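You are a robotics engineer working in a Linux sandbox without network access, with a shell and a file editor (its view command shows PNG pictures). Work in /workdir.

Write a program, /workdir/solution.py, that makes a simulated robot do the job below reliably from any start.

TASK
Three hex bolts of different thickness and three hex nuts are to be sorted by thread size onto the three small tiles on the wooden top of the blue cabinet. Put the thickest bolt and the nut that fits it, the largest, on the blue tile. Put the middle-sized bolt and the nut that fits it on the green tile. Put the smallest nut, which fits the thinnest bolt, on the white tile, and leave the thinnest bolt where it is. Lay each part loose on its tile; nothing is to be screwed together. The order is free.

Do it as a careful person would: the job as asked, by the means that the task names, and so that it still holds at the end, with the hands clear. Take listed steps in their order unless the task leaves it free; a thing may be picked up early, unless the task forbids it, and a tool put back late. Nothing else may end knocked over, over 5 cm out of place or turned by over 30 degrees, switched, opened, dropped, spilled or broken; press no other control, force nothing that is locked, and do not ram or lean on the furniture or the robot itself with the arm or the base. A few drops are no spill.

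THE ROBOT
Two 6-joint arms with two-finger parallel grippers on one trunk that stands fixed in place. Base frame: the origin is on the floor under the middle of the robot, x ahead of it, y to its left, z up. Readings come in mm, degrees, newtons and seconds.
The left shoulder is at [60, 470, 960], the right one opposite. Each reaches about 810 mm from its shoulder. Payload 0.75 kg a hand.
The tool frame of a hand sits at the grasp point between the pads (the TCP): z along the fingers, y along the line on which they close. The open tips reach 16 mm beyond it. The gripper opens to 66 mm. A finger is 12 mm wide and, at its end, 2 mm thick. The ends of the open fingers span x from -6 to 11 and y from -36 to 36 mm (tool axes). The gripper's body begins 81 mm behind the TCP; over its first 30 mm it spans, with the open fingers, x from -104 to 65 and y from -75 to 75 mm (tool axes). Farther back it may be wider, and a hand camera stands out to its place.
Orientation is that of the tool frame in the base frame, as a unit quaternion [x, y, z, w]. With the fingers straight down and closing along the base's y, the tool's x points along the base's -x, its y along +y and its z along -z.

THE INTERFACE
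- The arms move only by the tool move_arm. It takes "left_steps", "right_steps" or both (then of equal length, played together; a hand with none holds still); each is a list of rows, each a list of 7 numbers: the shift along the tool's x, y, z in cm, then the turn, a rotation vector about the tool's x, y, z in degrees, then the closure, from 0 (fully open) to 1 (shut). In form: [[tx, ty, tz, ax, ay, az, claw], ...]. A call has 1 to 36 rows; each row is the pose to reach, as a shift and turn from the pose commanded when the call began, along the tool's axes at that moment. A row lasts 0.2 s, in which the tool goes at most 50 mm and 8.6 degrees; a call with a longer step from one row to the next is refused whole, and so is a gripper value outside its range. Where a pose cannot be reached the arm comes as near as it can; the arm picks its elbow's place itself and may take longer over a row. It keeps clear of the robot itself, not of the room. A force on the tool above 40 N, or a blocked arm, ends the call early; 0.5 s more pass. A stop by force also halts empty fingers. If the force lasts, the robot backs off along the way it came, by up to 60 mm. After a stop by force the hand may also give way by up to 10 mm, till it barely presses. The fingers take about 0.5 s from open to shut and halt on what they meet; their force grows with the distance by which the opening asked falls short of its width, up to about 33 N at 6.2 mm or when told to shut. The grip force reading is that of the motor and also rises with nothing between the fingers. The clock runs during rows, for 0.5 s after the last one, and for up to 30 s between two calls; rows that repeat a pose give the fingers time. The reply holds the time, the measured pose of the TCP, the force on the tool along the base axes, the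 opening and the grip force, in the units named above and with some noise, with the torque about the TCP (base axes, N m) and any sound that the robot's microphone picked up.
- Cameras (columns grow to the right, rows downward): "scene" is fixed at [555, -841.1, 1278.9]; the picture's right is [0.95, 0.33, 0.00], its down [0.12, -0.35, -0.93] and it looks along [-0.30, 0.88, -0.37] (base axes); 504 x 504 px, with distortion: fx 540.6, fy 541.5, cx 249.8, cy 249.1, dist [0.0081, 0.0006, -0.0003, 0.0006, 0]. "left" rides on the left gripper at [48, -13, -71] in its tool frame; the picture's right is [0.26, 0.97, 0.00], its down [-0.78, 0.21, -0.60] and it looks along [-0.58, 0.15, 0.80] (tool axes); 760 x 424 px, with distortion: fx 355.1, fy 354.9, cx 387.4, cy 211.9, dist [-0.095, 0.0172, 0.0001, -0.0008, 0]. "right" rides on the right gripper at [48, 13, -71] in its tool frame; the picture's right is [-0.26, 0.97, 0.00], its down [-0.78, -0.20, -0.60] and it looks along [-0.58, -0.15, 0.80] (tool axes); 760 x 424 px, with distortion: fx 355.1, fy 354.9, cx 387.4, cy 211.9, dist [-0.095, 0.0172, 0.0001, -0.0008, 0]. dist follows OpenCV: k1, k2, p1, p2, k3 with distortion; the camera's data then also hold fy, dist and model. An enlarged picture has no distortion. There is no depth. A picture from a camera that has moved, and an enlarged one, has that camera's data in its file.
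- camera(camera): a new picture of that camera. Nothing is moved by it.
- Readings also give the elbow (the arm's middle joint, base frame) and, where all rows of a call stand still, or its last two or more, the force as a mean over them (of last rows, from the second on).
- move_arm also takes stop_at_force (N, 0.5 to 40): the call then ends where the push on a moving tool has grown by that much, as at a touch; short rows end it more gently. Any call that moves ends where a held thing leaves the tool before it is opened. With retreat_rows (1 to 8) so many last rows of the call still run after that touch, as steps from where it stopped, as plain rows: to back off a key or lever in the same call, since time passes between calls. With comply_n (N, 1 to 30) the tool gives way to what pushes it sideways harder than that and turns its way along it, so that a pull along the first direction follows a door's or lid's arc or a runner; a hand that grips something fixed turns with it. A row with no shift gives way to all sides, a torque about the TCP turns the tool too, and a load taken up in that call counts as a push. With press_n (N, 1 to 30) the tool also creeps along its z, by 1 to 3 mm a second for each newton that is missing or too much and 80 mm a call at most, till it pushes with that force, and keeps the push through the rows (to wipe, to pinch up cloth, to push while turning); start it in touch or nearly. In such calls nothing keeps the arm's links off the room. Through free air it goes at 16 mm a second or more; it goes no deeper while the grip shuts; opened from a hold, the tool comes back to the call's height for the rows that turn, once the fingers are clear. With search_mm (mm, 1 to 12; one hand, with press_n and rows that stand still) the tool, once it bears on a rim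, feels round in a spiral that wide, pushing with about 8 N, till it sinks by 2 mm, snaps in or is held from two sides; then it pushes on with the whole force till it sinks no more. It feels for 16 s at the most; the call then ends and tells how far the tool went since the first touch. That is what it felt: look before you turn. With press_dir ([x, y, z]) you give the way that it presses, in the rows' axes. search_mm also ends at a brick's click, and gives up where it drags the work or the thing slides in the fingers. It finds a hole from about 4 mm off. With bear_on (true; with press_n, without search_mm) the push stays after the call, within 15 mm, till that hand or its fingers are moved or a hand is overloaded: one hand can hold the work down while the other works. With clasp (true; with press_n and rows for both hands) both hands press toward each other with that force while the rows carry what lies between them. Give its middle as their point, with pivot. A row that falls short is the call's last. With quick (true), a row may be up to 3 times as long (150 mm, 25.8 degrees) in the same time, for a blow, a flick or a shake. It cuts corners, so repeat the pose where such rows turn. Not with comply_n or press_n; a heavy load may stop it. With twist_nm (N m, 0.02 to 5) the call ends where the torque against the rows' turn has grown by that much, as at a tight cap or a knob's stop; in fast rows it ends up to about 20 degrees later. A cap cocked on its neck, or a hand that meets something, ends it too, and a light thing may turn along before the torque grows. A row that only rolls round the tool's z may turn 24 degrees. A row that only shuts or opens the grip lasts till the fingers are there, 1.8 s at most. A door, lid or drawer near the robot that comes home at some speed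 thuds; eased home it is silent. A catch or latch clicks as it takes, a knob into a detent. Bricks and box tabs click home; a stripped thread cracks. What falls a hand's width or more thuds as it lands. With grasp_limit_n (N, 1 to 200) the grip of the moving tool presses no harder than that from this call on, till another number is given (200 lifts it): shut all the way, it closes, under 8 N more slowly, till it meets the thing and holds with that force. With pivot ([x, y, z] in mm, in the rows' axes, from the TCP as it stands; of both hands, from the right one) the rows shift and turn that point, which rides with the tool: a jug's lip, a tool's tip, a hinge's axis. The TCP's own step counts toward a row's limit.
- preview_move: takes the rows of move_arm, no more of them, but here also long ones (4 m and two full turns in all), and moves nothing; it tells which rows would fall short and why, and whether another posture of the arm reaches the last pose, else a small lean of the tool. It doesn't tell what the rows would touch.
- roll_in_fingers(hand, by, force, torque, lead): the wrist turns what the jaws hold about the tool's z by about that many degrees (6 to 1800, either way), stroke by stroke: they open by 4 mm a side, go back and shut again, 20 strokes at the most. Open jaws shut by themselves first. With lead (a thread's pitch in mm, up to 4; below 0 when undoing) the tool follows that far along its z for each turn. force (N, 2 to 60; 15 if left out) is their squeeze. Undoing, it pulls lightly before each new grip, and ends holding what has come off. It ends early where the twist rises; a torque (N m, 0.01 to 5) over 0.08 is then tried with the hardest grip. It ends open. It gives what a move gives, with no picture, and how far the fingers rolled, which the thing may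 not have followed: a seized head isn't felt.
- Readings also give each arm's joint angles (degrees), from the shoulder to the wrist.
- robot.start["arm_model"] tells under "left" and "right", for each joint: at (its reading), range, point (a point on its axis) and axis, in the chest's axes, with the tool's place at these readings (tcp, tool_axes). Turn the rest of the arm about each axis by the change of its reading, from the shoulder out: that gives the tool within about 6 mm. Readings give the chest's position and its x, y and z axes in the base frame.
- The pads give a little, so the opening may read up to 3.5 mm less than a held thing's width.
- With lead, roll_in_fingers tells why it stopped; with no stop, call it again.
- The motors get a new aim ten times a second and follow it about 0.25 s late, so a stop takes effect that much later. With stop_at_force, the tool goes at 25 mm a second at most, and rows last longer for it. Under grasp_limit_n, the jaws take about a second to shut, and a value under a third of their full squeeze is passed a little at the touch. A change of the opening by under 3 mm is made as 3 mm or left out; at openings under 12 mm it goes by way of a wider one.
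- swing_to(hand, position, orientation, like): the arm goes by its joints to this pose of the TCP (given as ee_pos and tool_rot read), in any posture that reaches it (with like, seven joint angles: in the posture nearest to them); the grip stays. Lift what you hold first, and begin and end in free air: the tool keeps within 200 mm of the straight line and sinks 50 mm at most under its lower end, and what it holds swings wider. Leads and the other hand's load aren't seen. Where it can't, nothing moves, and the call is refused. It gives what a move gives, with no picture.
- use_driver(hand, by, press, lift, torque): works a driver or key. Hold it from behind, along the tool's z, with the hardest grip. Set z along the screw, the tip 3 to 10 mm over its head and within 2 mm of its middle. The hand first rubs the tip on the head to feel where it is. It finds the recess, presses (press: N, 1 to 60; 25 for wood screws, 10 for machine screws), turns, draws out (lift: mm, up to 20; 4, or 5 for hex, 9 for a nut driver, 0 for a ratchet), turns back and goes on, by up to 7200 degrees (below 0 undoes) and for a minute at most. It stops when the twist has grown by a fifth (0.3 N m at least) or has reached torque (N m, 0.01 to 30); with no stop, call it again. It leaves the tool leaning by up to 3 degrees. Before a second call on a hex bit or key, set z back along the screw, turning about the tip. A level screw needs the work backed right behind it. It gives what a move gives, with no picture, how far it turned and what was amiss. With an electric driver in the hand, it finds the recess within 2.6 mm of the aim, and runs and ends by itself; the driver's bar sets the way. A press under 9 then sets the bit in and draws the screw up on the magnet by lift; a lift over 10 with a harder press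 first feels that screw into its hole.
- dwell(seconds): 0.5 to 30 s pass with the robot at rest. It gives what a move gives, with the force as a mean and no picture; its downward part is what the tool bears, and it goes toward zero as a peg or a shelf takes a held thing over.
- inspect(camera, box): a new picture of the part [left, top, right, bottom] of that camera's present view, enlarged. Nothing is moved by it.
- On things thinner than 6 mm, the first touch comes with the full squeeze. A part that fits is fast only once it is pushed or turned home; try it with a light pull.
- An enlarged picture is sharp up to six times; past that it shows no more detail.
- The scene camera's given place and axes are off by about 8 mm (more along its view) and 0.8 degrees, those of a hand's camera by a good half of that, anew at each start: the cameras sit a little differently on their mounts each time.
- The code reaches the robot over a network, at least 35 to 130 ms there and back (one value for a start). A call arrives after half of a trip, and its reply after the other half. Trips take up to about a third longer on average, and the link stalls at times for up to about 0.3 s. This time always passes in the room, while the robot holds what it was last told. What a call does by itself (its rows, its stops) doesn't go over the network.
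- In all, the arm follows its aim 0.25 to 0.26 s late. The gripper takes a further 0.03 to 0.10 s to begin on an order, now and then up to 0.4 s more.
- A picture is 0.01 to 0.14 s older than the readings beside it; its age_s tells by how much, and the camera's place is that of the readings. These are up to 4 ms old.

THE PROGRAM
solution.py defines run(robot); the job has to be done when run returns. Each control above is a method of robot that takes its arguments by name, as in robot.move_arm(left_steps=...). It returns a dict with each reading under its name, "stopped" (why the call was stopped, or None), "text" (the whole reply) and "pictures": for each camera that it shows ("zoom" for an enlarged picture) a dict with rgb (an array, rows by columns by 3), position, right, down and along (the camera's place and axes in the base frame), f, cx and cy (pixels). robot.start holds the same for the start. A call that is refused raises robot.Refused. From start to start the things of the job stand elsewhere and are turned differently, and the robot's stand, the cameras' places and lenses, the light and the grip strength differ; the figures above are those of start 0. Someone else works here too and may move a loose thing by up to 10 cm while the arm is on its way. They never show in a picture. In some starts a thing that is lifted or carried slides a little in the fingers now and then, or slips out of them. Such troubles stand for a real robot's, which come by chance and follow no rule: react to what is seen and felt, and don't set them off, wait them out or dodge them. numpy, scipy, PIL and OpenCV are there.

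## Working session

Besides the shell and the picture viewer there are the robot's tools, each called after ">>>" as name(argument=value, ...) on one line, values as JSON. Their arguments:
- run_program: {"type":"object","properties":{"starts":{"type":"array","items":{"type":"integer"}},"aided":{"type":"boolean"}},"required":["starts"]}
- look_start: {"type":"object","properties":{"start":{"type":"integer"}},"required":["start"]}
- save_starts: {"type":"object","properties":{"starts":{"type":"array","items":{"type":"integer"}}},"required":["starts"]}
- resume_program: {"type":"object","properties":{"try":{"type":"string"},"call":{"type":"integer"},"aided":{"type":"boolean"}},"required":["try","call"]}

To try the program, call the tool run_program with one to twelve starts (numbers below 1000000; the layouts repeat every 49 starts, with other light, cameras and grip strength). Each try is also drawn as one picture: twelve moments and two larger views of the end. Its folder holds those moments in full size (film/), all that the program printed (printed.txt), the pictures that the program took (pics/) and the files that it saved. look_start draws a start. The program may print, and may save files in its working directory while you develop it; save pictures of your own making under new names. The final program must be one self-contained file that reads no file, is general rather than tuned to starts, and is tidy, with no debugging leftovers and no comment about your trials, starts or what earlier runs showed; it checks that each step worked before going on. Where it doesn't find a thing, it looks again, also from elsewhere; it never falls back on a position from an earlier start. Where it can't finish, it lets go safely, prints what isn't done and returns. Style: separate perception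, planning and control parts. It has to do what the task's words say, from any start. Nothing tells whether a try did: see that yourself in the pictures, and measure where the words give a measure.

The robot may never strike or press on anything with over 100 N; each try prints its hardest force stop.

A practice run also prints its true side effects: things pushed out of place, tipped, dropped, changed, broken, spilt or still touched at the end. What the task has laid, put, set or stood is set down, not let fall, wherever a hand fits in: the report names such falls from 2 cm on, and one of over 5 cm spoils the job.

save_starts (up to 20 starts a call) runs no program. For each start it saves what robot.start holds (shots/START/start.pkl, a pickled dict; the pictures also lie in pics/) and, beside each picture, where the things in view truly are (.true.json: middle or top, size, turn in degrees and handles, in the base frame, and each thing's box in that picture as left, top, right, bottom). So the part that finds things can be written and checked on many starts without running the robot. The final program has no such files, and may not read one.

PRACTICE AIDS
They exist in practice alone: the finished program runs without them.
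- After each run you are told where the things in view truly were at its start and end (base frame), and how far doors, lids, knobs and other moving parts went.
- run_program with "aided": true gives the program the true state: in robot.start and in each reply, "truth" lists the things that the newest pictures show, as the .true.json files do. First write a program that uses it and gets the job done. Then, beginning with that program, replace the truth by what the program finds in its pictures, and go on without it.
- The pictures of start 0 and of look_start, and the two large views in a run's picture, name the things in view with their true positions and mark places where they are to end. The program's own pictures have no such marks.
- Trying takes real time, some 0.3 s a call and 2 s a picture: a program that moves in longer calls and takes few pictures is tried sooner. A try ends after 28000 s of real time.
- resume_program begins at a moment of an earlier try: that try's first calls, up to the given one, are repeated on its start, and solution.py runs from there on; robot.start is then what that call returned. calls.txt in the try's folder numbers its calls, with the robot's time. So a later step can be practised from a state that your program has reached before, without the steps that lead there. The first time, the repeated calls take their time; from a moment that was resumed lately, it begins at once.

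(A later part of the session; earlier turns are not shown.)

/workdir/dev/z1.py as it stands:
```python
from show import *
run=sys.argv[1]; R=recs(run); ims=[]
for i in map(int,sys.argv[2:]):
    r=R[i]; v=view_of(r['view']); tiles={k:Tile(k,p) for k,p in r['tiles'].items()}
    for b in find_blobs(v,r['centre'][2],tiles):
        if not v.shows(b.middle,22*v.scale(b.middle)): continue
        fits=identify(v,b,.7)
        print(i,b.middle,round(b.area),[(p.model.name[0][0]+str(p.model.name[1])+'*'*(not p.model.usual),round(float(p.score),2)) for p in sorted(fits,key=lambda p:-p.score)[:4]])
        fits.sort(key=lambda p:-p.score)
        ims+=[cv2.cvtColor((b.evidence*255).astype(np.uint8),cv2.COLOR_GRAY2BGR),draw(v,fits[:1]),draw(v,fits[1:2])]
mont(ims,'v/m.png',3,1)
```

>>> run_program(starts=[9,10,11,13], aided=true)

```text
start 9: the program ran to its end; ended at 680 s after 340 calls; force stops 0; side effects: none; picture: runs/008_start9/film.png
truly, at the start (base frame, mm): size ten hex bolt middle [365.0, 8.0, 896.0], turned -139.0 degrees; wall tile middle [498.0, 94.0, 892.0], turned 113.0 degrees; size ten hex nut middle [313.0, -45.0, 892.0], turned -133.0 degrees; size eight hex bolt middle [286.0, -141.0, 894.0], turned 8.0 degrees; wall tile middle [476.0, -216.0, 892.0], turned 106.0 degrees; size eight hex nut middle [317.0, -204.0, 891.0], turned 157.0 degrees; size six hex nut middle [335.0, -125.0, 891.0], turned -140.0 degrees; wall tile middle [460.0, -67.0, 892.0], turned 0.0 degrees; size six hex bolt middle [475.0, -67.0, 901.0], turned -90.0 degrees; tiling case right catch middle [389.0, 295.0, 986.0], turned to 0.0 degrees (shut 0.0, open 100.0); top blue drawer middle [448.0, -27.0, 741.0], slid to 0.0 (shut 0.0, open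 425.0); spray bottle middle [700.0, 133.0, 1023.0], turned -90.0 degrees
truly, at the end (base frame, mm): size ten hex bolt middle [486.0, 113.0, 904.0], turned -58.0 degrees; wall tile middle [498.0, 94.0, 892.0], turned 113.0 degrees; size ten hex nut middle [521.0, 46.0, 900.0], turned -124.0 degrees; size eight hex bolt middle [466.0, -189.0, 902.0], turned 77.0 degrees; wall tile middle [475.0, -216.0, 892.0], turned 106.0 degrees; size eight hex nut middle [483.0, -246.0, 899.0], turned 114.0 degrees; size six hex nut middle [418.0, -66.0, 899.0], turned -135.0 degrees; wall tile middle [460.0, -67.0, 892.0], turned 0.0 degrees; tiling case right catch middle [389.0, 295.0, 986.0], turned to 0.0 degrees (shut 0.0, open 100.0); tiling case lid middle [528.0, 438.0, 1007.0], turned to -0.0 degrees (shut 0.0, open 100.0); tiling case middle [506.0, 431.0, 933.0], turned -86.0 degrees
truly, parts that move: tiling case right catch turns from 0 (shut) to 100 (open) degrees: 0 at the start, 0 to 0 on the way, 0 at the end; top blue drawer slides from 0 (shut) to 425 (open) mm: 0 at the start, 0 to 0 on the way, 0 at the end; tiling case lid turns from 0 (shut) to 100 (open) degrees: -0 at the start, -0 to -0 on the way, -0 at the end
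M8 bolt: the hand's camera does not see it there; looking again.

start 10: the program ran to its end; ended at 494 s after 247 calls; force stops 0; side effects: none; picture: runs/008_start10/film.png
truly, at the start (base frame, mm): size ten hex bolt middle [283.0, 122.0, 896.0], turned 178.0 degrees; wall tile middle [482.0, 127.0, 892.0], turned 6.0 degrees; size ten hex nut middle [373.0, 42.0, 892.0], turned 43.0 degrees; size eight hex bolt middle [267.0, -106.0, 894.0], turned -129.0 degrees; wall tile middle [449.0, -266.0, 892.0], turned -37.0 degrees; size eight hex nut middle [283.0, -172.0, 891.0], turned 115.0 degrees; size six hex nut middle [343.0, -85.0, 891.0], turned 57.0 degrees; wall tile middle [462.0, -85.0, 892.0], turned -22.0 degrees; size six hex bolt middle [476.0, -90.0, 901.0], turned -112.0 degrees; tiling case right catch middle [389.0, 319.0, 986.0], turned to 0.0 degrees (shut 0.0, open 100.0); top blue drawer middle [448.0, -77.0, 741.0], slid to 0.0 (shut 0.0, open 425.0); spray bottle trigger middle [700.0, 193.0, 1113.0], turned to -0.0 degrees (shut 0.0, open 20.0)
truly, at the end (base frame, mm): size ten hex bolt middle [458.0, 126.0, 904.0], turned -176.0 degrees; wall tile middle [482.0, 127.0, 892.0], turned 6.0 degrees; size ten hex nut middle [512.0, 128.0, 900.0], turned 68.0 degrees; size eight hex bolt middle [462.0, -274.0, 902.0], turned 162.0 degrees; wall tile middle [449.0, -266.0, 892.0], turned -37.0 degrees; size eight hex nut middle [411.0, -239.0, 899.0], turned 112.0 degrees; size six hex nut middle [432.0, -75.0, 899.0], turned 80.0 degrees; wall tile middle [462.0, -85.0, 892.0], turned -22.0 degrees; tiling case left catch middle [371.0, 574.0, 986.0], turned to 0.0 degrees (shut 0.0, open 100.0);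 tiling case right catch middle [389.0, 319.0, 986.0], turned to 0.0 degrees (shut 0.0, open 100.0); tiling case lid middle [528.0, 462.0, 1007.0], turned to -0.0 degrees (shut 0.0, open 100.0); tiling case middle [506.0, 455.0, 933.0], turned -86.0 degrees
truly, parts that move: tiling case right catch turns from 0 (shut) to 100 (open) degrees: 0 at the start, 0 to 0 on the way, 0 at the end; top blue drawer slides from 0 (shut) to 425 (open) mm: 0 at the start, 0 to 0 on the way, 0 at the end; spray bottle trigger turns from 0 (shut) to 20 (open) degrees: -0 at the start, -0 to -0 on the way, -0 at the end; tiling case left catch turns from 0 (shut) to 100 (open) degrees: 0 at the start, 0 to 0 on the way, 0 at the end; tiling case lid turns from 0 (shut) to 100 (open) degrees: -0 at the start, -0 to -0 on the way, -0 at the end; middle blue drawer slides from 0 (shut) to 425 (open) mm: 0 at the start, 0 to 0 on the way, 0 at the end

start 11: the program ran to its end; ended at 780 s after 410 calls; force stops 0; side effects: none; picture: runs/008_start11/film.png
truly, at the start (base frame, mm): size ten hex bolt middle [341.0, 273.0, 896.0], turned 93.0 degrees; wall tile middle [491.0, 294.0, 892.0], turned 14.0 degrees; size ten hex nut middle [391.0, 184.0, 892.0], turned 50.0 degrees; size eight hex bolt middle [313.0, 13.0, 894.0], turned -169.0 degrees; wall tile middle [508.0, -114.0, 892.0], turned 55.0 degrees; size eight hex nut middle [331.0, -33.0, 891.0], turned 177.0 degrees; size six hex nut middle [308.0, 48.0, 891.0], turned -100.0 degrees; wall tile middle [502.0, 50.0, 892.0], turned 169.0 degrees; size six hex bolt middle [487.0, 52.0, 901.0], turned 79.0 degrees; tiling case right catch middle [389.0, 459.0, 986.0], turned to 0.0 degrees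 (shut 0.0, open 100.0); top blue drawer middle [448.0, -27.0, 741.0], slid to 0.0 (shut 0.0, open 425.0); spray bottle middle [700.0, 297.0, 1023.0], turned -90.0 degrees
truly, at the end (base frame, mm): size ten hex bolt middle [471.0, 291.0, 904.0], turned -170.0 degrees; wall tile middle [490.0, 296.0, 892.0], turned 14.0 degrees; size ten hex nut middle [532.0, 308.0, 900.0], turned 13.0 degrees; size eight hex bolt middle [496.0, -131.0, 902.0], turned -143.0 degrees; wall tile middle [508.0, -114.0, 892.0], turned 55.0 degrees; size eight hex nut middle [524.0, -90.0, 899.0], turned 130.0 degrees; size six hex nut middle [460.0, 57.0, 899.0], turned -44.0 degrees; wall tile middle [502.0, 50.0, 892.0], turned 169.0 degrees; tiling case right catch middle [389.0, 459.0, 986.0], turned to 0.0 degrees (shut 0.0, open 100.0); tiling case lid middle [528.0, 602.0, 1007.0], turned to -0.0 degrees (shut 0.0, open 100.0); tiling case middle [506.0, 595.0, 933.0], turned -86.0 degrees
truly, parts that move: tiling case right catch turns from 0 (shut) to 100 (open) degrees: 0 at the start, 0 to 0 on the way, 0 at the end; top blue drawer slides from 0 (shut) to 425 (open) mm: 0 at the start, 0 to 0 on the way, 0 at the end; tiling case left catch turns from 0 (shut) to 100 (open) degrees: 0 at the start, 0 to 0 on the way, 0 at the end; tiling case lid turns from 0 (shut) to 100 (open) degrees: -0 at the start, -0 to -0 on the way, -0 at the end; middle blue drawer slides from 0 (shut) to 425 (open) mm: 0 at the start, 0 to 0 on the way, 0 at the end; spray bottle trigger turns from 0 (shut) to 20 (open) degrees: -0 at the start, -0 to -0 on the way, -0 at the end
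Not done: the M6 nut is not seen on the white tile.

start 13: the program ran to its end; ended at 367 s after 203 calls; force stops 0; side effects: none; picture: runs/008_start13/film.png
truly, at the start (base frame, mm): size ten hex bolt middle [392.0, 255.0, 896.0], turned -166.0 degrees; wall tile middle [556.0, 255.0, 892.0], turned -171.0 degrees; size ten hex nut middle [384.0, 204.0, 892.0], turned 3.0 degrees; size eight hex bolt middle [329.0, 1.0, 894.0], turned -4.0 degrees; wall tile middle [495.0, -52.0, 892.0], turned -74.0 degrees; size eight hex nut middle [294.0, -92.0, 891.0], turned -107.0 degrees; size six hex nut middle [377.0, 27.0, 891.0], turned -110.0 degrees; wall tile middle [471.0, 114.0, 892.0], turned 158.0 degrees; size six hex bolt middle [457.0, 119.0, 901.0], turned 68.0 degrees; tiling case right catch middle [389.0, 462.0, 986.0], turned to 0.0 degrees (shut 0.0, open 100.0); top blue drawer middle [448.0, -77.0, 741.0], slid to 0.0 (shut 0.0, open 425.0); spray bottle middle [700.0, 301.0, 1023.0], turned -90.0 degrees
truly, at the end (base frame, mm): size ten hex bolt middle [533.0, 251.0, 904.0], turned -176.0 degrees; wall tile middle [556.0, 255.0, 892.0], turned -171.0 degrees; size ten hex nut middle [588.0, 258.0, 900.0], turned 37.0 degrees; size eight hex bolt middle [503.0, -87.0, 902.0], turned 74.0 degrees; wall tile middle [495.0, -52.0, 892.0], turned -74.0 degrees; size eight hex nut middle [478.0, -30.0, 899.0], turned -100.0 degrees; size six hex nut middle [500.0, 101.0, 899.0], turned -72.0 degrees; wall tile middle [471.0, 114.0, 892.0], turned 158.0 degrees; tiling case lid middle [528.0, 605.0, 1007.0], turned to -0.0 degrees (shut 0.0, open 100.0); tiling case middle [506.0, 598.0, 933.0], turned -86.0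 degrees
truly, parts that move: tiling case right catch turns from 0 (shut) to 100 (open) degrees: 0 at the start, 0 to 0 on the way, 0 at the end; top blue drawer slides from 0 (shut) to 425 (open) mm: 0 at the start, 0 to 0 on the way, 0 at the end; tiling case lid turns from 0 (shut) to 100 (open) degrees: -0 at the start, -0 to -0 on the way, -0 at the end; middle blue drawer slides from 0 (shut) to 425 (open) mm: 0 at the start, 0 to 0 on the way, 0 at the end
```

```bash
cd /workdir; cat dev/z2.txt | cut -c1-110; for s in 9 10 11; do echo == $s; grep "CHART\|PLAN\|PRINT\|fingers" runs/008_start$s/trace.txt | cut -c1-200; grep -c " full " runs/008_start$s/trace.txt; done; grep -h "touch\|tile " runs/008_start{9,13}/trace.txt | cut -c1-150
```

```text
weak 005_start4:75 [('b8', 0.44), ('b6', 0.35), ('b10', 0.23)] [0, 0, 0]
weak 006_start8:2 [('b8', 0.67), ('b6', 0.6), ('b10', 0.38)] [0, 0, 0]
WRONG 006_start8:2 n8 [('b6', 0.43), ('b10', 0.33), ('b8', 0.29)] [0, 0, 0]
WRONG 006_start8:3 None [('n6', 0.89), ('n8', 0.45), ('b6*', 0.39)] [0, 0, 0]
weak 007_start3:1 [('b6', 0.5), ('n10*', 0.41), ('b8', 0.39)] [0, 0, 0]
weak 007_start5:1 [('b6', 0.54), ('b8', 0.47), ('n10*', 0.47)] [0, 0, 0]
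WRONG 007_start7:9 None [('b8', 0.43), ('b10', 0.36), ('b6', 0.33)] [0, 0, 0]
b10 26 [[59, 68, 77, 91], [15, 25, 35, 62], [0, 0, 0, 0], [0, 0, 0, 0], [0, 0, 0, 0]]
b6 15 [[50, 55, 63, 76], [7, 10, 22, 54], [0, 0, 0, 0], [0, 0, 0, 0], [0, 0, 0, 0]]
b8 26 [[44, 60, 70, 85], [7, 13, 24, 54], [0, 0, 0, 0], [0, 0, 0, 0], [0, 0, 0, 0]]
n10 27 [[68, 73, 82, 96], [32, 36, 44, 56], [0, 0, 0, 0], [0, 0, 0, 0], [0, 0, 0, 0]]
n6 21 [[55, 72, 82, 98], [19, 26, 40, 65], [0, 0, 0, 0], [0, 0, 0, 0], [0, 0, 0, 0]]
n8 22 [[59, 70, 82, 98], [34, 35, 43, 61], [0, 0, 0, 0], [0, 0, 0, 0], [0, 0, 0, 0]]
cpu 596.2995041180001
== 9
  0    0.0 fingers 0.99 [ 8.5 -3.3 -3.5]
  0    0.0 fingers 0.84 [ 9.5  3.1 -3.2]
 34   12.6 CHART b6:0.45[482 -64 907] b8:0.67[ 297 -137  899] b10:0.74[371  11 899] n6:0.78[ 344 -121  899] n8:0.84[ 327 -200  899] n10:0.83[321 -42 899] missing []
 34   12.6 PLAN b10 left | pick [371.0  11.0 899.0] facing -138 lean 10 roll 10 open 30 cost 2.9 | drop [495.0 118.0 907.0] facing -54 lean 10 roll 0 open 24 cost 1.6 blue total 4.6
 89  124.9 CHART b6:0.45[482 -64 907] b8:0.67[ 297 -137  899] b10:0.76[491 118 907] n6:0.77[ 344 -121  899] n8:0.84[ 327 -200  899] n10:0.83[321 -42 899] missing []
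 89  124.9 PLAN n10 left | pick [321.0 -42.0 899.0] facing -42 lean 20 roll 0 open 36 cost 1.0 | drop [521.0  57.0 907.0] facing -40 lean 30 roll 0 open 30 cost 0.9 blue total 3.4
143  225.5 CHART b6:0.45[482 -64 907] b8:0.67[ 297 -137  899] b10:0.76[491 118 907] n6:0.77[ 344 -121  899] n8:0.83[ 327 -200  899] n10:0.98[526  51 907] missing []
143  225.5 PLAN b8 right | pick [ 297.0 -137.0  899.0] facing 9 lean 0 roll 0 open 28 cost 0.2 | drop [ 491.0 -231.0  907.0] facing 89 lean 0 roll 0 open 22 cost 0.7 green total 1.0
145  286.0 fingers 0.78 [ 9.2  3.2 -3.4]
147  287.8 fingers 0.94 [ 9.4  3.1 -3.2]
149  291.3 PRINT M8 bolt: the hand's camera does not see it there; looking again.
176  299.2 CHART b6:0.45[482 -64 907] b8:0.67[ 297 -137  899] b10:0.75[491 118 907] n6:0.77[ 344 -121  899] n8:0.84[ 327 -200  899] n10:0.98[526  51 907] missing []
176  299.2 PLAN n8 right | pick [ 327.0 -200.0  899.0] facing 68 lean 0 roll 0 open 33 cost 0.1 | drop [ 494.0 -241.0  907.0] facing 28 lean 0 roll 0 open 27 cost 0.2 green total 0.2
230  405.7 CHART b6:0.45[482 -64 907] b8:0.67[ 297 -137  899] b10:0.75[491 118 907] n6:0.78[ 344 -121  899] n8:0.86[ 493 -240  907] n10:0.98[526  51 907] missing []
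230  405.7 PLAN n6 right | pick [ 344.0 -121.0  899.0] facing 10 lean 0 roll 0 open 30 cost 0.2 | drop [423.0 -63.0 907.0] facing 49 lean 10 roll 0 open 24 cost 0.1 white total 0.8
286  512.1 CHART b6:0.47[482 -64 907] b8:0.68[ 297 -137  899] b10:0.75[491 118 907] n6:0.73[425 -61 907] n8:0.87[ 493 -240  907] n10:0.98[526  51 907] missing []
286  512.1 PLAN b8 right | pick [ 297.0 -137.0  899.0] facing 9 lean 0 roll 0 open 28 cost 1.3 | drop [ 475.0 -178.0  907.0] facing 81 lean 0 roll 0 open 22 cost 0.9 green total 2.2
340  614.4 CHART b6:0.46[482 -64 907] b8:0.68[ 475 -181  907] b10:0.75[491 118 907] n6:0.72[425 -61 907] n8:0.85[ 493 -240  907] n10:0.98[526  51 907] missing []
7
== 10
  0    0.0 fingers 0.99 [ 4.5 -1.5  0.9]
  0    0.0 fingers 0.99 [-0.8  0.6 -0.8]
 21   12.5 CHART b6:0.66[459 -79 901] b8:0.67[249 -95 893] b10:0.78[265 137 893] n6:0.83[327 -72 893] n8:0.76[ 267 -160  893] n10:0.78[356  56 893] missing []
 21   12.5 PLAN b10 left | pick [265.0 137.0 893.0] facing -2 lean 0 roll 0 open 30 cost 0.4 | drop [443.0 141.0 901.0] facing 4 lean 0 roll 0 open 24 cost 0.3 blue total 0.7
 62   98.1 CHART b6:0.66[459 -79 901] b8:0.67[249 -95 893] b10:0.78[440 141 901] n6:0.83[327 -72 893] n8:0.76[ 267 -160  893] n10:0.78[356  56 893] missing []
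 62   98.1 PLAN n10 left | pick [356.0  56.0 893.0] facing -46 lean 10 roll 0 open 36 cost 0.2 | drop [498.0 146.0 901.0] facing -21 lean 20 roll 0 open 30 cost 0.6 blue total 1.7
113  191.8 CHART b6:0.66[459 -79 901] b8:0.66[249 -95 893] b10:0.79[440 141 901] n6:0.83[327 -72 893] n8:0.76[ 267 -160  893] n10:0.80[495 143 901] missing []
113  191.8 PLAN b8 right | pick [249.0 -95.0 893.0] facing 51 lean 0 roll 0 open 28 cost 0.0 | drop [ 450.0 -265.0  901.0] facing -20 lean 0 roll 0 open 22 cost 0.3 green total 0.3
167  271.0 CHART b6:0.66[459 -79 901] b8:0.55[ 445 -261  901] b10:0.79[440 141 901] n6:0.83[327 -72 893] n8:0.75[ 267 -160  893] n10:0.85[495 143 901] missing []
167  271.0 PLAN n8 right | pick [ 267.0 -160.0  893.0] facing 26 lean 0 roll 0 open 33 cost 0.1 | drop [ 397.0 -225.0  901.0] facing 47 lean 0 roll 0 open 27 cost 0.1 green total 0.2
208  388.4 CHART b6:0.66[459 -79 901] b8:0.56[ 445 -261  901] b10:0.79[440 141 901] n6:0.83[327 -72 893] n8:0.58[ 395 -226  901] n10:0.80[495 143 901] missing []
208  388.4 PLAN n6 right | pick [327.0 -72.0 893.0] facing 27 lean 0 roll 0 open 30 cost 0.1 | drop [413.0 -58.0 901.0] facing 47 lean 10 roll 0 open 24 cost 0.0 white total 0.6
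247  467.5 CHART b6:0.60[459 -79 901] b8:0.56[ 445 -261  901] b10:0.79[440 141 901] n6:0.62[416 -61 901] n8:0.59[ 395 -226  901] n10:0.81[495 143 901] missing []
6
== 11
  0    0.0 fingers 0.98 [-0.3 -5.0 -2.9]
  0    0.0 fingers 0.99 [ 5.6  0.5 -3.5]
 21   12.6 CHART b6:0.48[477  77 893] b8:0.72[301  35 885] b10:0.63[331 296 885] n6:0.87[298  70 885] n8:0.81[320 -10 885] n10:0.81[381 205 885] missing []
 21   12.6 PLAN b10 left | pick [331.0 296.0 885.0] facing -87 lean 0 roll 0 open 30 cost 0.4 | drop [460.0 309.0 893.0] facing 8 lean 0 roll 0 open 24 cost 0.7 blue total 1.0
 62   85.8 CHART b6:0.50[477  77 893] b8:0.69[301  35 885] b10:0.73[461 312 893] n6:0.88[298  70 885] n8:0.81[320 -10 885] n10:0.81[381 205 885] missing []
 62   85.8 PLAN n10 left | pick [381.0 205.0 885.0] facing -40 lean 0 roll 0 open 36 cost 0.0 | drop [524.0 326.0 893.0] facing -80 lean 0 roll 0 open 30 cost 1.4 blue total 1.4
105  160.9 CHART b6:0.49[477  77 893] b8:0.70[301  35 885] b10:0.74[461 312 893] n6:0.87[298  70 885] n8:0.81[320 -10 885] n10:0.99[523 329 893] missing []
105  160.9 PLAN b8 right | pick [301.0  35.0 885.0] facing 10 lean 10 roll 0 open 28 cost 1.3 | drop [ 484.0 -108.0  893.0] facing 38 lean 10 roll 0 open 22 cost 0.1 green total 1.5
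155  246.1 CHART b6:0.49[477  77 893] b8:0.59[ 484 -109  893] b10:0.74[461 312 893] n6:0.89[298  70 885] n8:0.81[320 -10 885] n10:0.99[523 329 893] missing []
155  246.1 PLAN n8 right | pick [320.0 -10.0 885.0] facing 86 lean 10 roll 0 open 33 cost 0.4 | drop [515.0 -63.0 893.0] facing 40 lean 20 roll 0 open 27 cost 1.2 green total 2.4
198  321.1 CHART b6:0.50[477  77 893] b8:0.60[ 484 -109  893] b10:0.74[461 312 893] n6:0.88[298  70 885] n8:0.75[512 -67 893] n10:0.99[523 329 893] missing []
198  321.1 PLAN n6 left | pick [298.0  70.0 885.0] facing -70 lean 10 roll 0 open 30 cost 0.4 | drop [448.0  80.0 893.0] facing -16 lean 20 roll 0 open 24 cost 1.3 white total 2.5
319  589.6 CHART b6:0.51[480  76 893] b8:0.58[ 484 -109  893] b10:0.74[461 312 893] n8:0.79[512 -67 893] n10:0.75[532 327 893] missing [('nut', 6)]
410  779.9 CHART b6:0.49[480  76 893] b8:0.58[ 484 -108  893] b10:0.74[461 312 893] n8:0.80[512 -67 893] n10:0.71[532 325 893] missing [('nut', 6)]
410  779.9 PRINT Not done: the M6 nut is not seen on the white tile.
33
 44   92.0 touch [ 0.7 -0.2  3.1] F [ 4.3 -6.3  1.2] fric 5.8 origin [-6.8 -6.0  9.7] tilt [ 1.8 -5.0]
 51  100.0 touch [-0.8  0.1  1.4] F [ 4.9 -6.0  0.9] fric 5.8 origin [-11.3  -8.6   8.2] tilt [ 2.2 -5.9]
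 56  107.8 tile 30 blue (array([ 6.7, -3.3,  0.0]), 4)
 62  115.8 touch [-1.0  1.0  4.3] F [-7.0  5.3 -4.6] fric 5.8 origin [-12.1  -9.7   8.4] tilt [ 2.5 -6.0]
101  196.2 touch [-0.1  0.1  0.1] F [ 0.2  0.7 -1.8] fric 6.5 origin [-18.0 -13.7   6.5] tilt [ 1.6 -6.0]
106  203.6 tile 58 blue (array([-0.6, -8.7,  0.0]), 4)
116  216.5 touch [ 3.1 -1.5  4.3] F [-11.5   9.5  -5.1] fric 6.5 origin [-18.8 -13.9   6.6] tilt [ 1.6 -6.0]
188  377.6 touch [ 0.4 -0.6 -0.1] F [-2.3 -2.9 -3.6] fric 8.9 origin [10.2 -1.4 11.3] tilt [1.1 1.1]
193  384.6 tile 111 green (array([-3.7, -2.9,  0.0]), 4)
203  397.3 touch [ 0.8 -0.0 -0.4] F [-11.4  -6.1  -5.4] fric 8.9 origin [ 9.3 -2.1 10.7] tilt [1.3 0.8]
244  482.4 touch [ 0.2  0.7 -0.9] F [ 3.4  4.3 -0.9] fric 8.9 origin [ 8.1 -4.6 11.1] tilt [2.2 1.3]
249  489.0 tile 139 white (array([-1.7,  2.9,  0.0]), 2)
260  503.1 touch [ 2.1  1.8 -0.1] F [-7.0 -7.3 -3.8] fric 8.9 origin [ 7.3 -2.6 11.2] tilt [1.8 1.0]
298  585.1 touch [0.2 0.3 0.4] F [6.8 8.3 4.0] fric 8.9 origin [ 8.1 -1.5 12.1] tilt [1.4 1.2]
303  592.8 tile 166 green (array([-0.9, -1.9,  0.0]), 4)
312  604.5 touch [-0.0  0.0  0.5] F [-1.2 -0.9 -1.8] fric 8.9 origin [ 8.2 -0.9 12.3] tilt [1.3 1.3]
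 29   52.3 touch [-0.5  0.1  0.7] F [ 5.9 -4.2  4.1] fric 6.6 origin [ 4.2  8.8 -4.2] tilt [0.5 1.6]
 34   59.3 tile 11 blue (array([-4.4, -0.9,  0.0]), 2)
 43   70.7 touch [ 1.3 -0.5  0.7] F [ 0.4 -0.6 -1.8] fric 6.6 origin [ 5.5  8.6 -4.1] tilt [0.5 1.9]
 66  116.3 touch [ 1.0 -1.2 -0.6] F [ 0.8  0.1 -2.6] fric 6.8 origin [ 4.3  8.8 -6.0] tilt [1.4 1.0]
 71  123.5 tile 23 blue (array([0.0, 0.0, 0.0]), 2)
 79  133.5 touch [ 1.4 -1.1  2.0] F [-2.8  0.6 -3.1] fric 6.8 origin [ 3.9  8.2 -5.7] tilt [1.5 0.9]
102  180.2 touch [-0.1  0.1  1.5] F [-1.0 -1.1 -1.9] fric 6.5 origin [ 2.2 11.0 -3.2] tilt [-0.6  1.4]
107  188.0 tile 35 green (array([-4.7,  0.4,  0.0]), -2)
116  199.3 touch [0.7 1.4 1.6] F [-13.7  -9.9  -5.0] fric 6.5 origin [ 3.1 11.7 -3.1] tilt [-0.8  1.6]
140  247.8 touch [ 0.1  0.7 -0.6] F [3.6 2.6 1.1] fric 7.1 origin [ 4.2  7.5 -5.0] tilt [0.0 1.3]
145  254.9 tile 48 green (array([-5.1,  1.8,  0.0]), -2)
154  266.2 touch [ 1.9  1.1 -0.5] F [-6.9 -7.5 -3.9] fric 7.1 origin [ 3.3  8.6 -5.3] tilt [-0.1  1.0]
177  319.3 touch [ 0.7  0.1 -0.5] F [-8.9 11.2 -3.6] fric 6.8 origin [ 4.9 11.6 -6.0] tilt [1.1 0.3]
182  325.9 tile 61 white (array([0.5, 1.4, 0.0]), 2)
191  337.8 touch [ 0.8 -1.5 -0.4] F [ 12.7 -11.7   2.0] fric 6.8 origin [ 4.0 11.6 -6.2] tilt [1.0 0.0]
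```

```bash
cd /workdir; awk '$1>=225 && $1<=275' runs/008_start11/trace.txt | grep "zoom\|full" | cut -c1-150; awk '$1>=143 && $1<=150' runs/008_start9/trace.txt | grep "sight"; grep sight runs/008_start9/trace.txt | cut -c1-120
```

```text
231  399.3 full 91 level 885 {'green': array([496.0, -90.0]), 'blue': array([481.0, 316.0]), 'white': array([491.0,  71.0])}
232  399.3   zoom 92 [524.0 328.0 897.0] [[('n10', 0.99), ('b10*', 0.67)]]
233  399.3   zoom 93 [460.0 311.0 897.0] [[('b10', 0.74), ('b8', 0.44)]]
234  399.3   zoom 94 [ 483.0 -109.0  897.0] [[('b8', 0.58), ('b6', 0.44)], [('n8', 0.79), ('n6', 0.34)]]
235  399.3   zoom 95 [481.0  76.0 897.0] [[('b8', 0.47), ('n10', 0.28)]]
236  399.3   zoom 96 [515.0 -68.0 897.0] []
237  399.3   zoom 97 [ 207.0 -258.0  889.0] []
238  399.3   zoom 98 [231.0 145.0 889.0] []
239  399.3   zoom 99 [352.0 531.0 889.0] []
240  399.3   zoom 100 [230.0 -53.0 889.0] []
241  399.3   zoom 101 [557.0 341.0 889.0] []
242  399.3   zoom 102 [232.0 230.0 889.0] []
243  399.3   zoom 103 [673.0 268.0 889.0] []
245  434.1 full 104 level 885 {'green': array([496.0, -90.0]), 'blue': array([481.0, 316.0]), 'white': array([491.0,  71.0])}
246  434.1   zoom 105 [452.0  79.0 897.0] [[('b6', 0.51), ('b8', 0.28)]]
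247  434.1   zoom 106 [539.0 286.0 889.0] []
249  439.9 full 107 level 885 {'green': array([496.0, -90.0]), 'blue': array([481.0, 316.0]), 'white': array([491.0,  71.0])}
250  439.9   zoom 108 [469.0 313.0 897.0] []
251  439.9   zoom 109 [408.0 305.0 897.0] []
252  439.9   zoom 110 [449.0  80.0 897.0] []
254  452.0 full 111 level 885 {'green': array([496.0, -90.0]), 'blue': array([481.0, 316.0]), 'white': array([491.0,  71.0])}
255  452.0   zoom 112 [452.0  80.0 897.0] []
256  452.0   zoom 113 [559.0 102.0 889.0] []
257  452.0   zoom 114 [506.0 279.0 889.0] []
259  457.8 full 115 level 885 {'green': array([496.0, -90.0]), 'blue': array([481.0, 316.0]), 'white': array([491.0,  71.0])}
260  457.8   zoom 116 [450.0  80.0 897.0] []
262  461.3 full 117 level 885 {'green': array([496.0, -90.0]), 'blue': array([481.0, 316.0]), 'white': array([491.0,  71.0])}
263  461.3   zoom 118 [468.0 302.0 897.0] [[('b10', 0.7), ('b8', 0.36)]]
264  461.3   zoom 119 [449.0 398.0 889.0] []
266  467.0 full 120 level 885 {'green': array([496.0, -90.0]), 'blue': array([481.0, 316.0]), 'white': array([491.0,  71.0])}
267  467.0   zoom 121 [465.0 313.0 897.0] []
268  467.0   zoom 122 [528.0 328.0 897.0] []
269  467.0   zoom 123 [516.0 410.0 889.0] []
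270  467.0   zoom 124 [388.0 510.0 889.0] []
272  473.3 full 125 level 885 {'green': array([496.0, -90.0]), 'blue': array([481.0, 316.0]), 'white': array([491.0,  71.0])}
273  473.3   zoom 126 [526.0 328.0 897.0] []
274  473.3   zoom 127 [470.0 313.0 897.0] []
275  473.3   zoom 128 [452.0  77.0 897.0] []
149  291.3 sight 82 b8 -> b8 0.41 d [-19.1 -18.7  -4.6] yaw 4 tilt [-1.0  0.1]
 36   80.6 sight 25 b10 -> b10 0.82 d [-21.7  -6.4  -0.5] yaw 0 tilt [7.2 3.5]
 38   83.7 sight 26 b10 -> b10 0.75 d [ 4.5  4.5 -1.5] yaw 2 tilt [ 2.8 -0.1]
 40   86.5 sight 27 b10 -> b10 0.78 d [ 0.1 -1.0 -2.4] yaw -0 tilt [2.4 1.1]
 45   92.0 sight 28 b10 -> b10 0.82 d [1.3 1.0 1.8] yaw 0 tilt [2.2 1.1]
 52  100.0 sight 29 b10 -> b10 0.82 d [0.2 0.1 0.0] yaw -0 tilt [1.3 0.7]
 91  183.4 sight 54 n10 -> n10 0.71 d [ 6.2 12.9 -1.3] yaw 4 tilt [ 0.4 -1.6]
 93  185.9 sight 55 n10 -> n10 0.83 d [ 0.5 -3.1  1.6] yaw -0 tilt [ 0.6 -0.5]
 95  188.3 sight 56 n10 -> n10 0.77 d [-0.8 -1.3  0.3] yaw 0 tilt [ 0.5 -0.3]
102  196.2 sight 57 n10 -> n10 0.80 d [ 0.8  0.1 -0.1] yaw -0 tilt [0.5 0.1]
149  291.3 sight 82 b8 -> b8 0.41 d [-19.1 -18.7  -4.6] yaw 4 tilt [-1.0  0.1]
178  365.1 sight 107 n8 -> n8 0.86 d [-25.5 -21.3  -3.7] yaw 4 tilt [-0.5  1.3]
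180  367.5 sight 108 n8 -> n8 0.83 d [ 0.3  2.9 -1.0] yaw 0 tilt [-0.6  0.7]
182  369.8 sight 109 n8 -> n8 0.79 d [ 1.3  0.9 -0.2] yaw -0 tilt [-1.7  0.6]
189  377.6 sight 110 n8 -> n8 0.88 d [-0.3 -0.3  0.6] yaw 0 tilt [0.7 0.6]
232  467.1 sight 135 n6 -> n6 0.80 d [ 3.3  1.5 -0.6] yaw 3 tilt [-0.6  1.1]
234  469.6 sight 136 n6 -> n6 0.70 d [ 0.3 -3.1 -0.3] yaw 1 tilt [-1.2  2.5]
236  471.9 sight 137 n6 -> n6 0.68 d [-0.0 -0.8  0.7] yaw 1 tilt [ 0.8 -1.3]
245  482.4 sight 138 n6 -> n6 0.72 d [ 0.0 -0.4 -0.1] yaw 0 tilt [ 0.5 -1.1]
288  571.0 sight 162 b8 -> b8 0.48 d [ 0.3  4.2 -0.9] yaw 4 tilt [-0.2 -0.5]
290  574.2 sight 163 b8 -> b8 0.62 d [ 0.4 -2.4 -0.1] yaw 0 tilt [-0.3 -0.5]
292  577.1 sight 164 b8 -> b8 0.73 d [-0.6 -0.8  0.1] yaw 0 tilt [-0.0 -0.0]
299  585.1 sight 165 b8 -> b8 0.65 d [ 0.2 -0.3 -0.1] yaw 0 tilt [-0.2 -0.3]
```

```bash
cd /workdir/dev; grep -m2 "('b6', 0.45)" ../runs/008_start9/trace.txt; python3 show.py 3 0.8 008_start11 95 105 110 112 116 128 008_start9 82 162 $(grep -m1 "\[\[('b6', 0.45)" ../runs/008_start9/trace.txt | awk '{print $4}')
```

```text
 11   12.6   zoom 1 [486.0 -62.0 911.0] [[('b6', 0.45), ('b8', 0.38)]]
 69  124.9   zoom 33 [486.0 -62.0 911.0] [[('b6', 0.45), ('b8', 0.37)]]
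```

View /workdir/dev/v/m.png

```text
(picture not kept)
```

```bash
cd /workdir/dev; sed -i "s/mont(ims,'v\/m.png',3,1)/mont(ims,'v\/m.png',3,.7)/; s/identify(v,b,.7)/identify(v,b,.7 if v.size[0]==v.size[1] else 3)/" z1.py; python3 z1.py 008_start11 95 112
```

```text
95 [ 480.5   75.6  897.2] 231 [('b6', 0.46), ('n10*', 0.44), ('b8', 0.4), ('n8*', 0.35)]
95 [ 451.1   79.0  897.2] 113 [('n6', 0.72), ('b8', 0.44), ('n8', 0.39), ('b6*', 0.32)]
112 [ 453.8   79.4  897.2] 75 [('n6', 0.67), ('n6*', 0.26), ('n8', 0.24), ('n8*', 0.23)]
112 [ 481.0   70.0  897.2] 46 [('b6', 0.48), ('b8', 0.28), ('b10', -0.0), ('n6', -0.04)]
```

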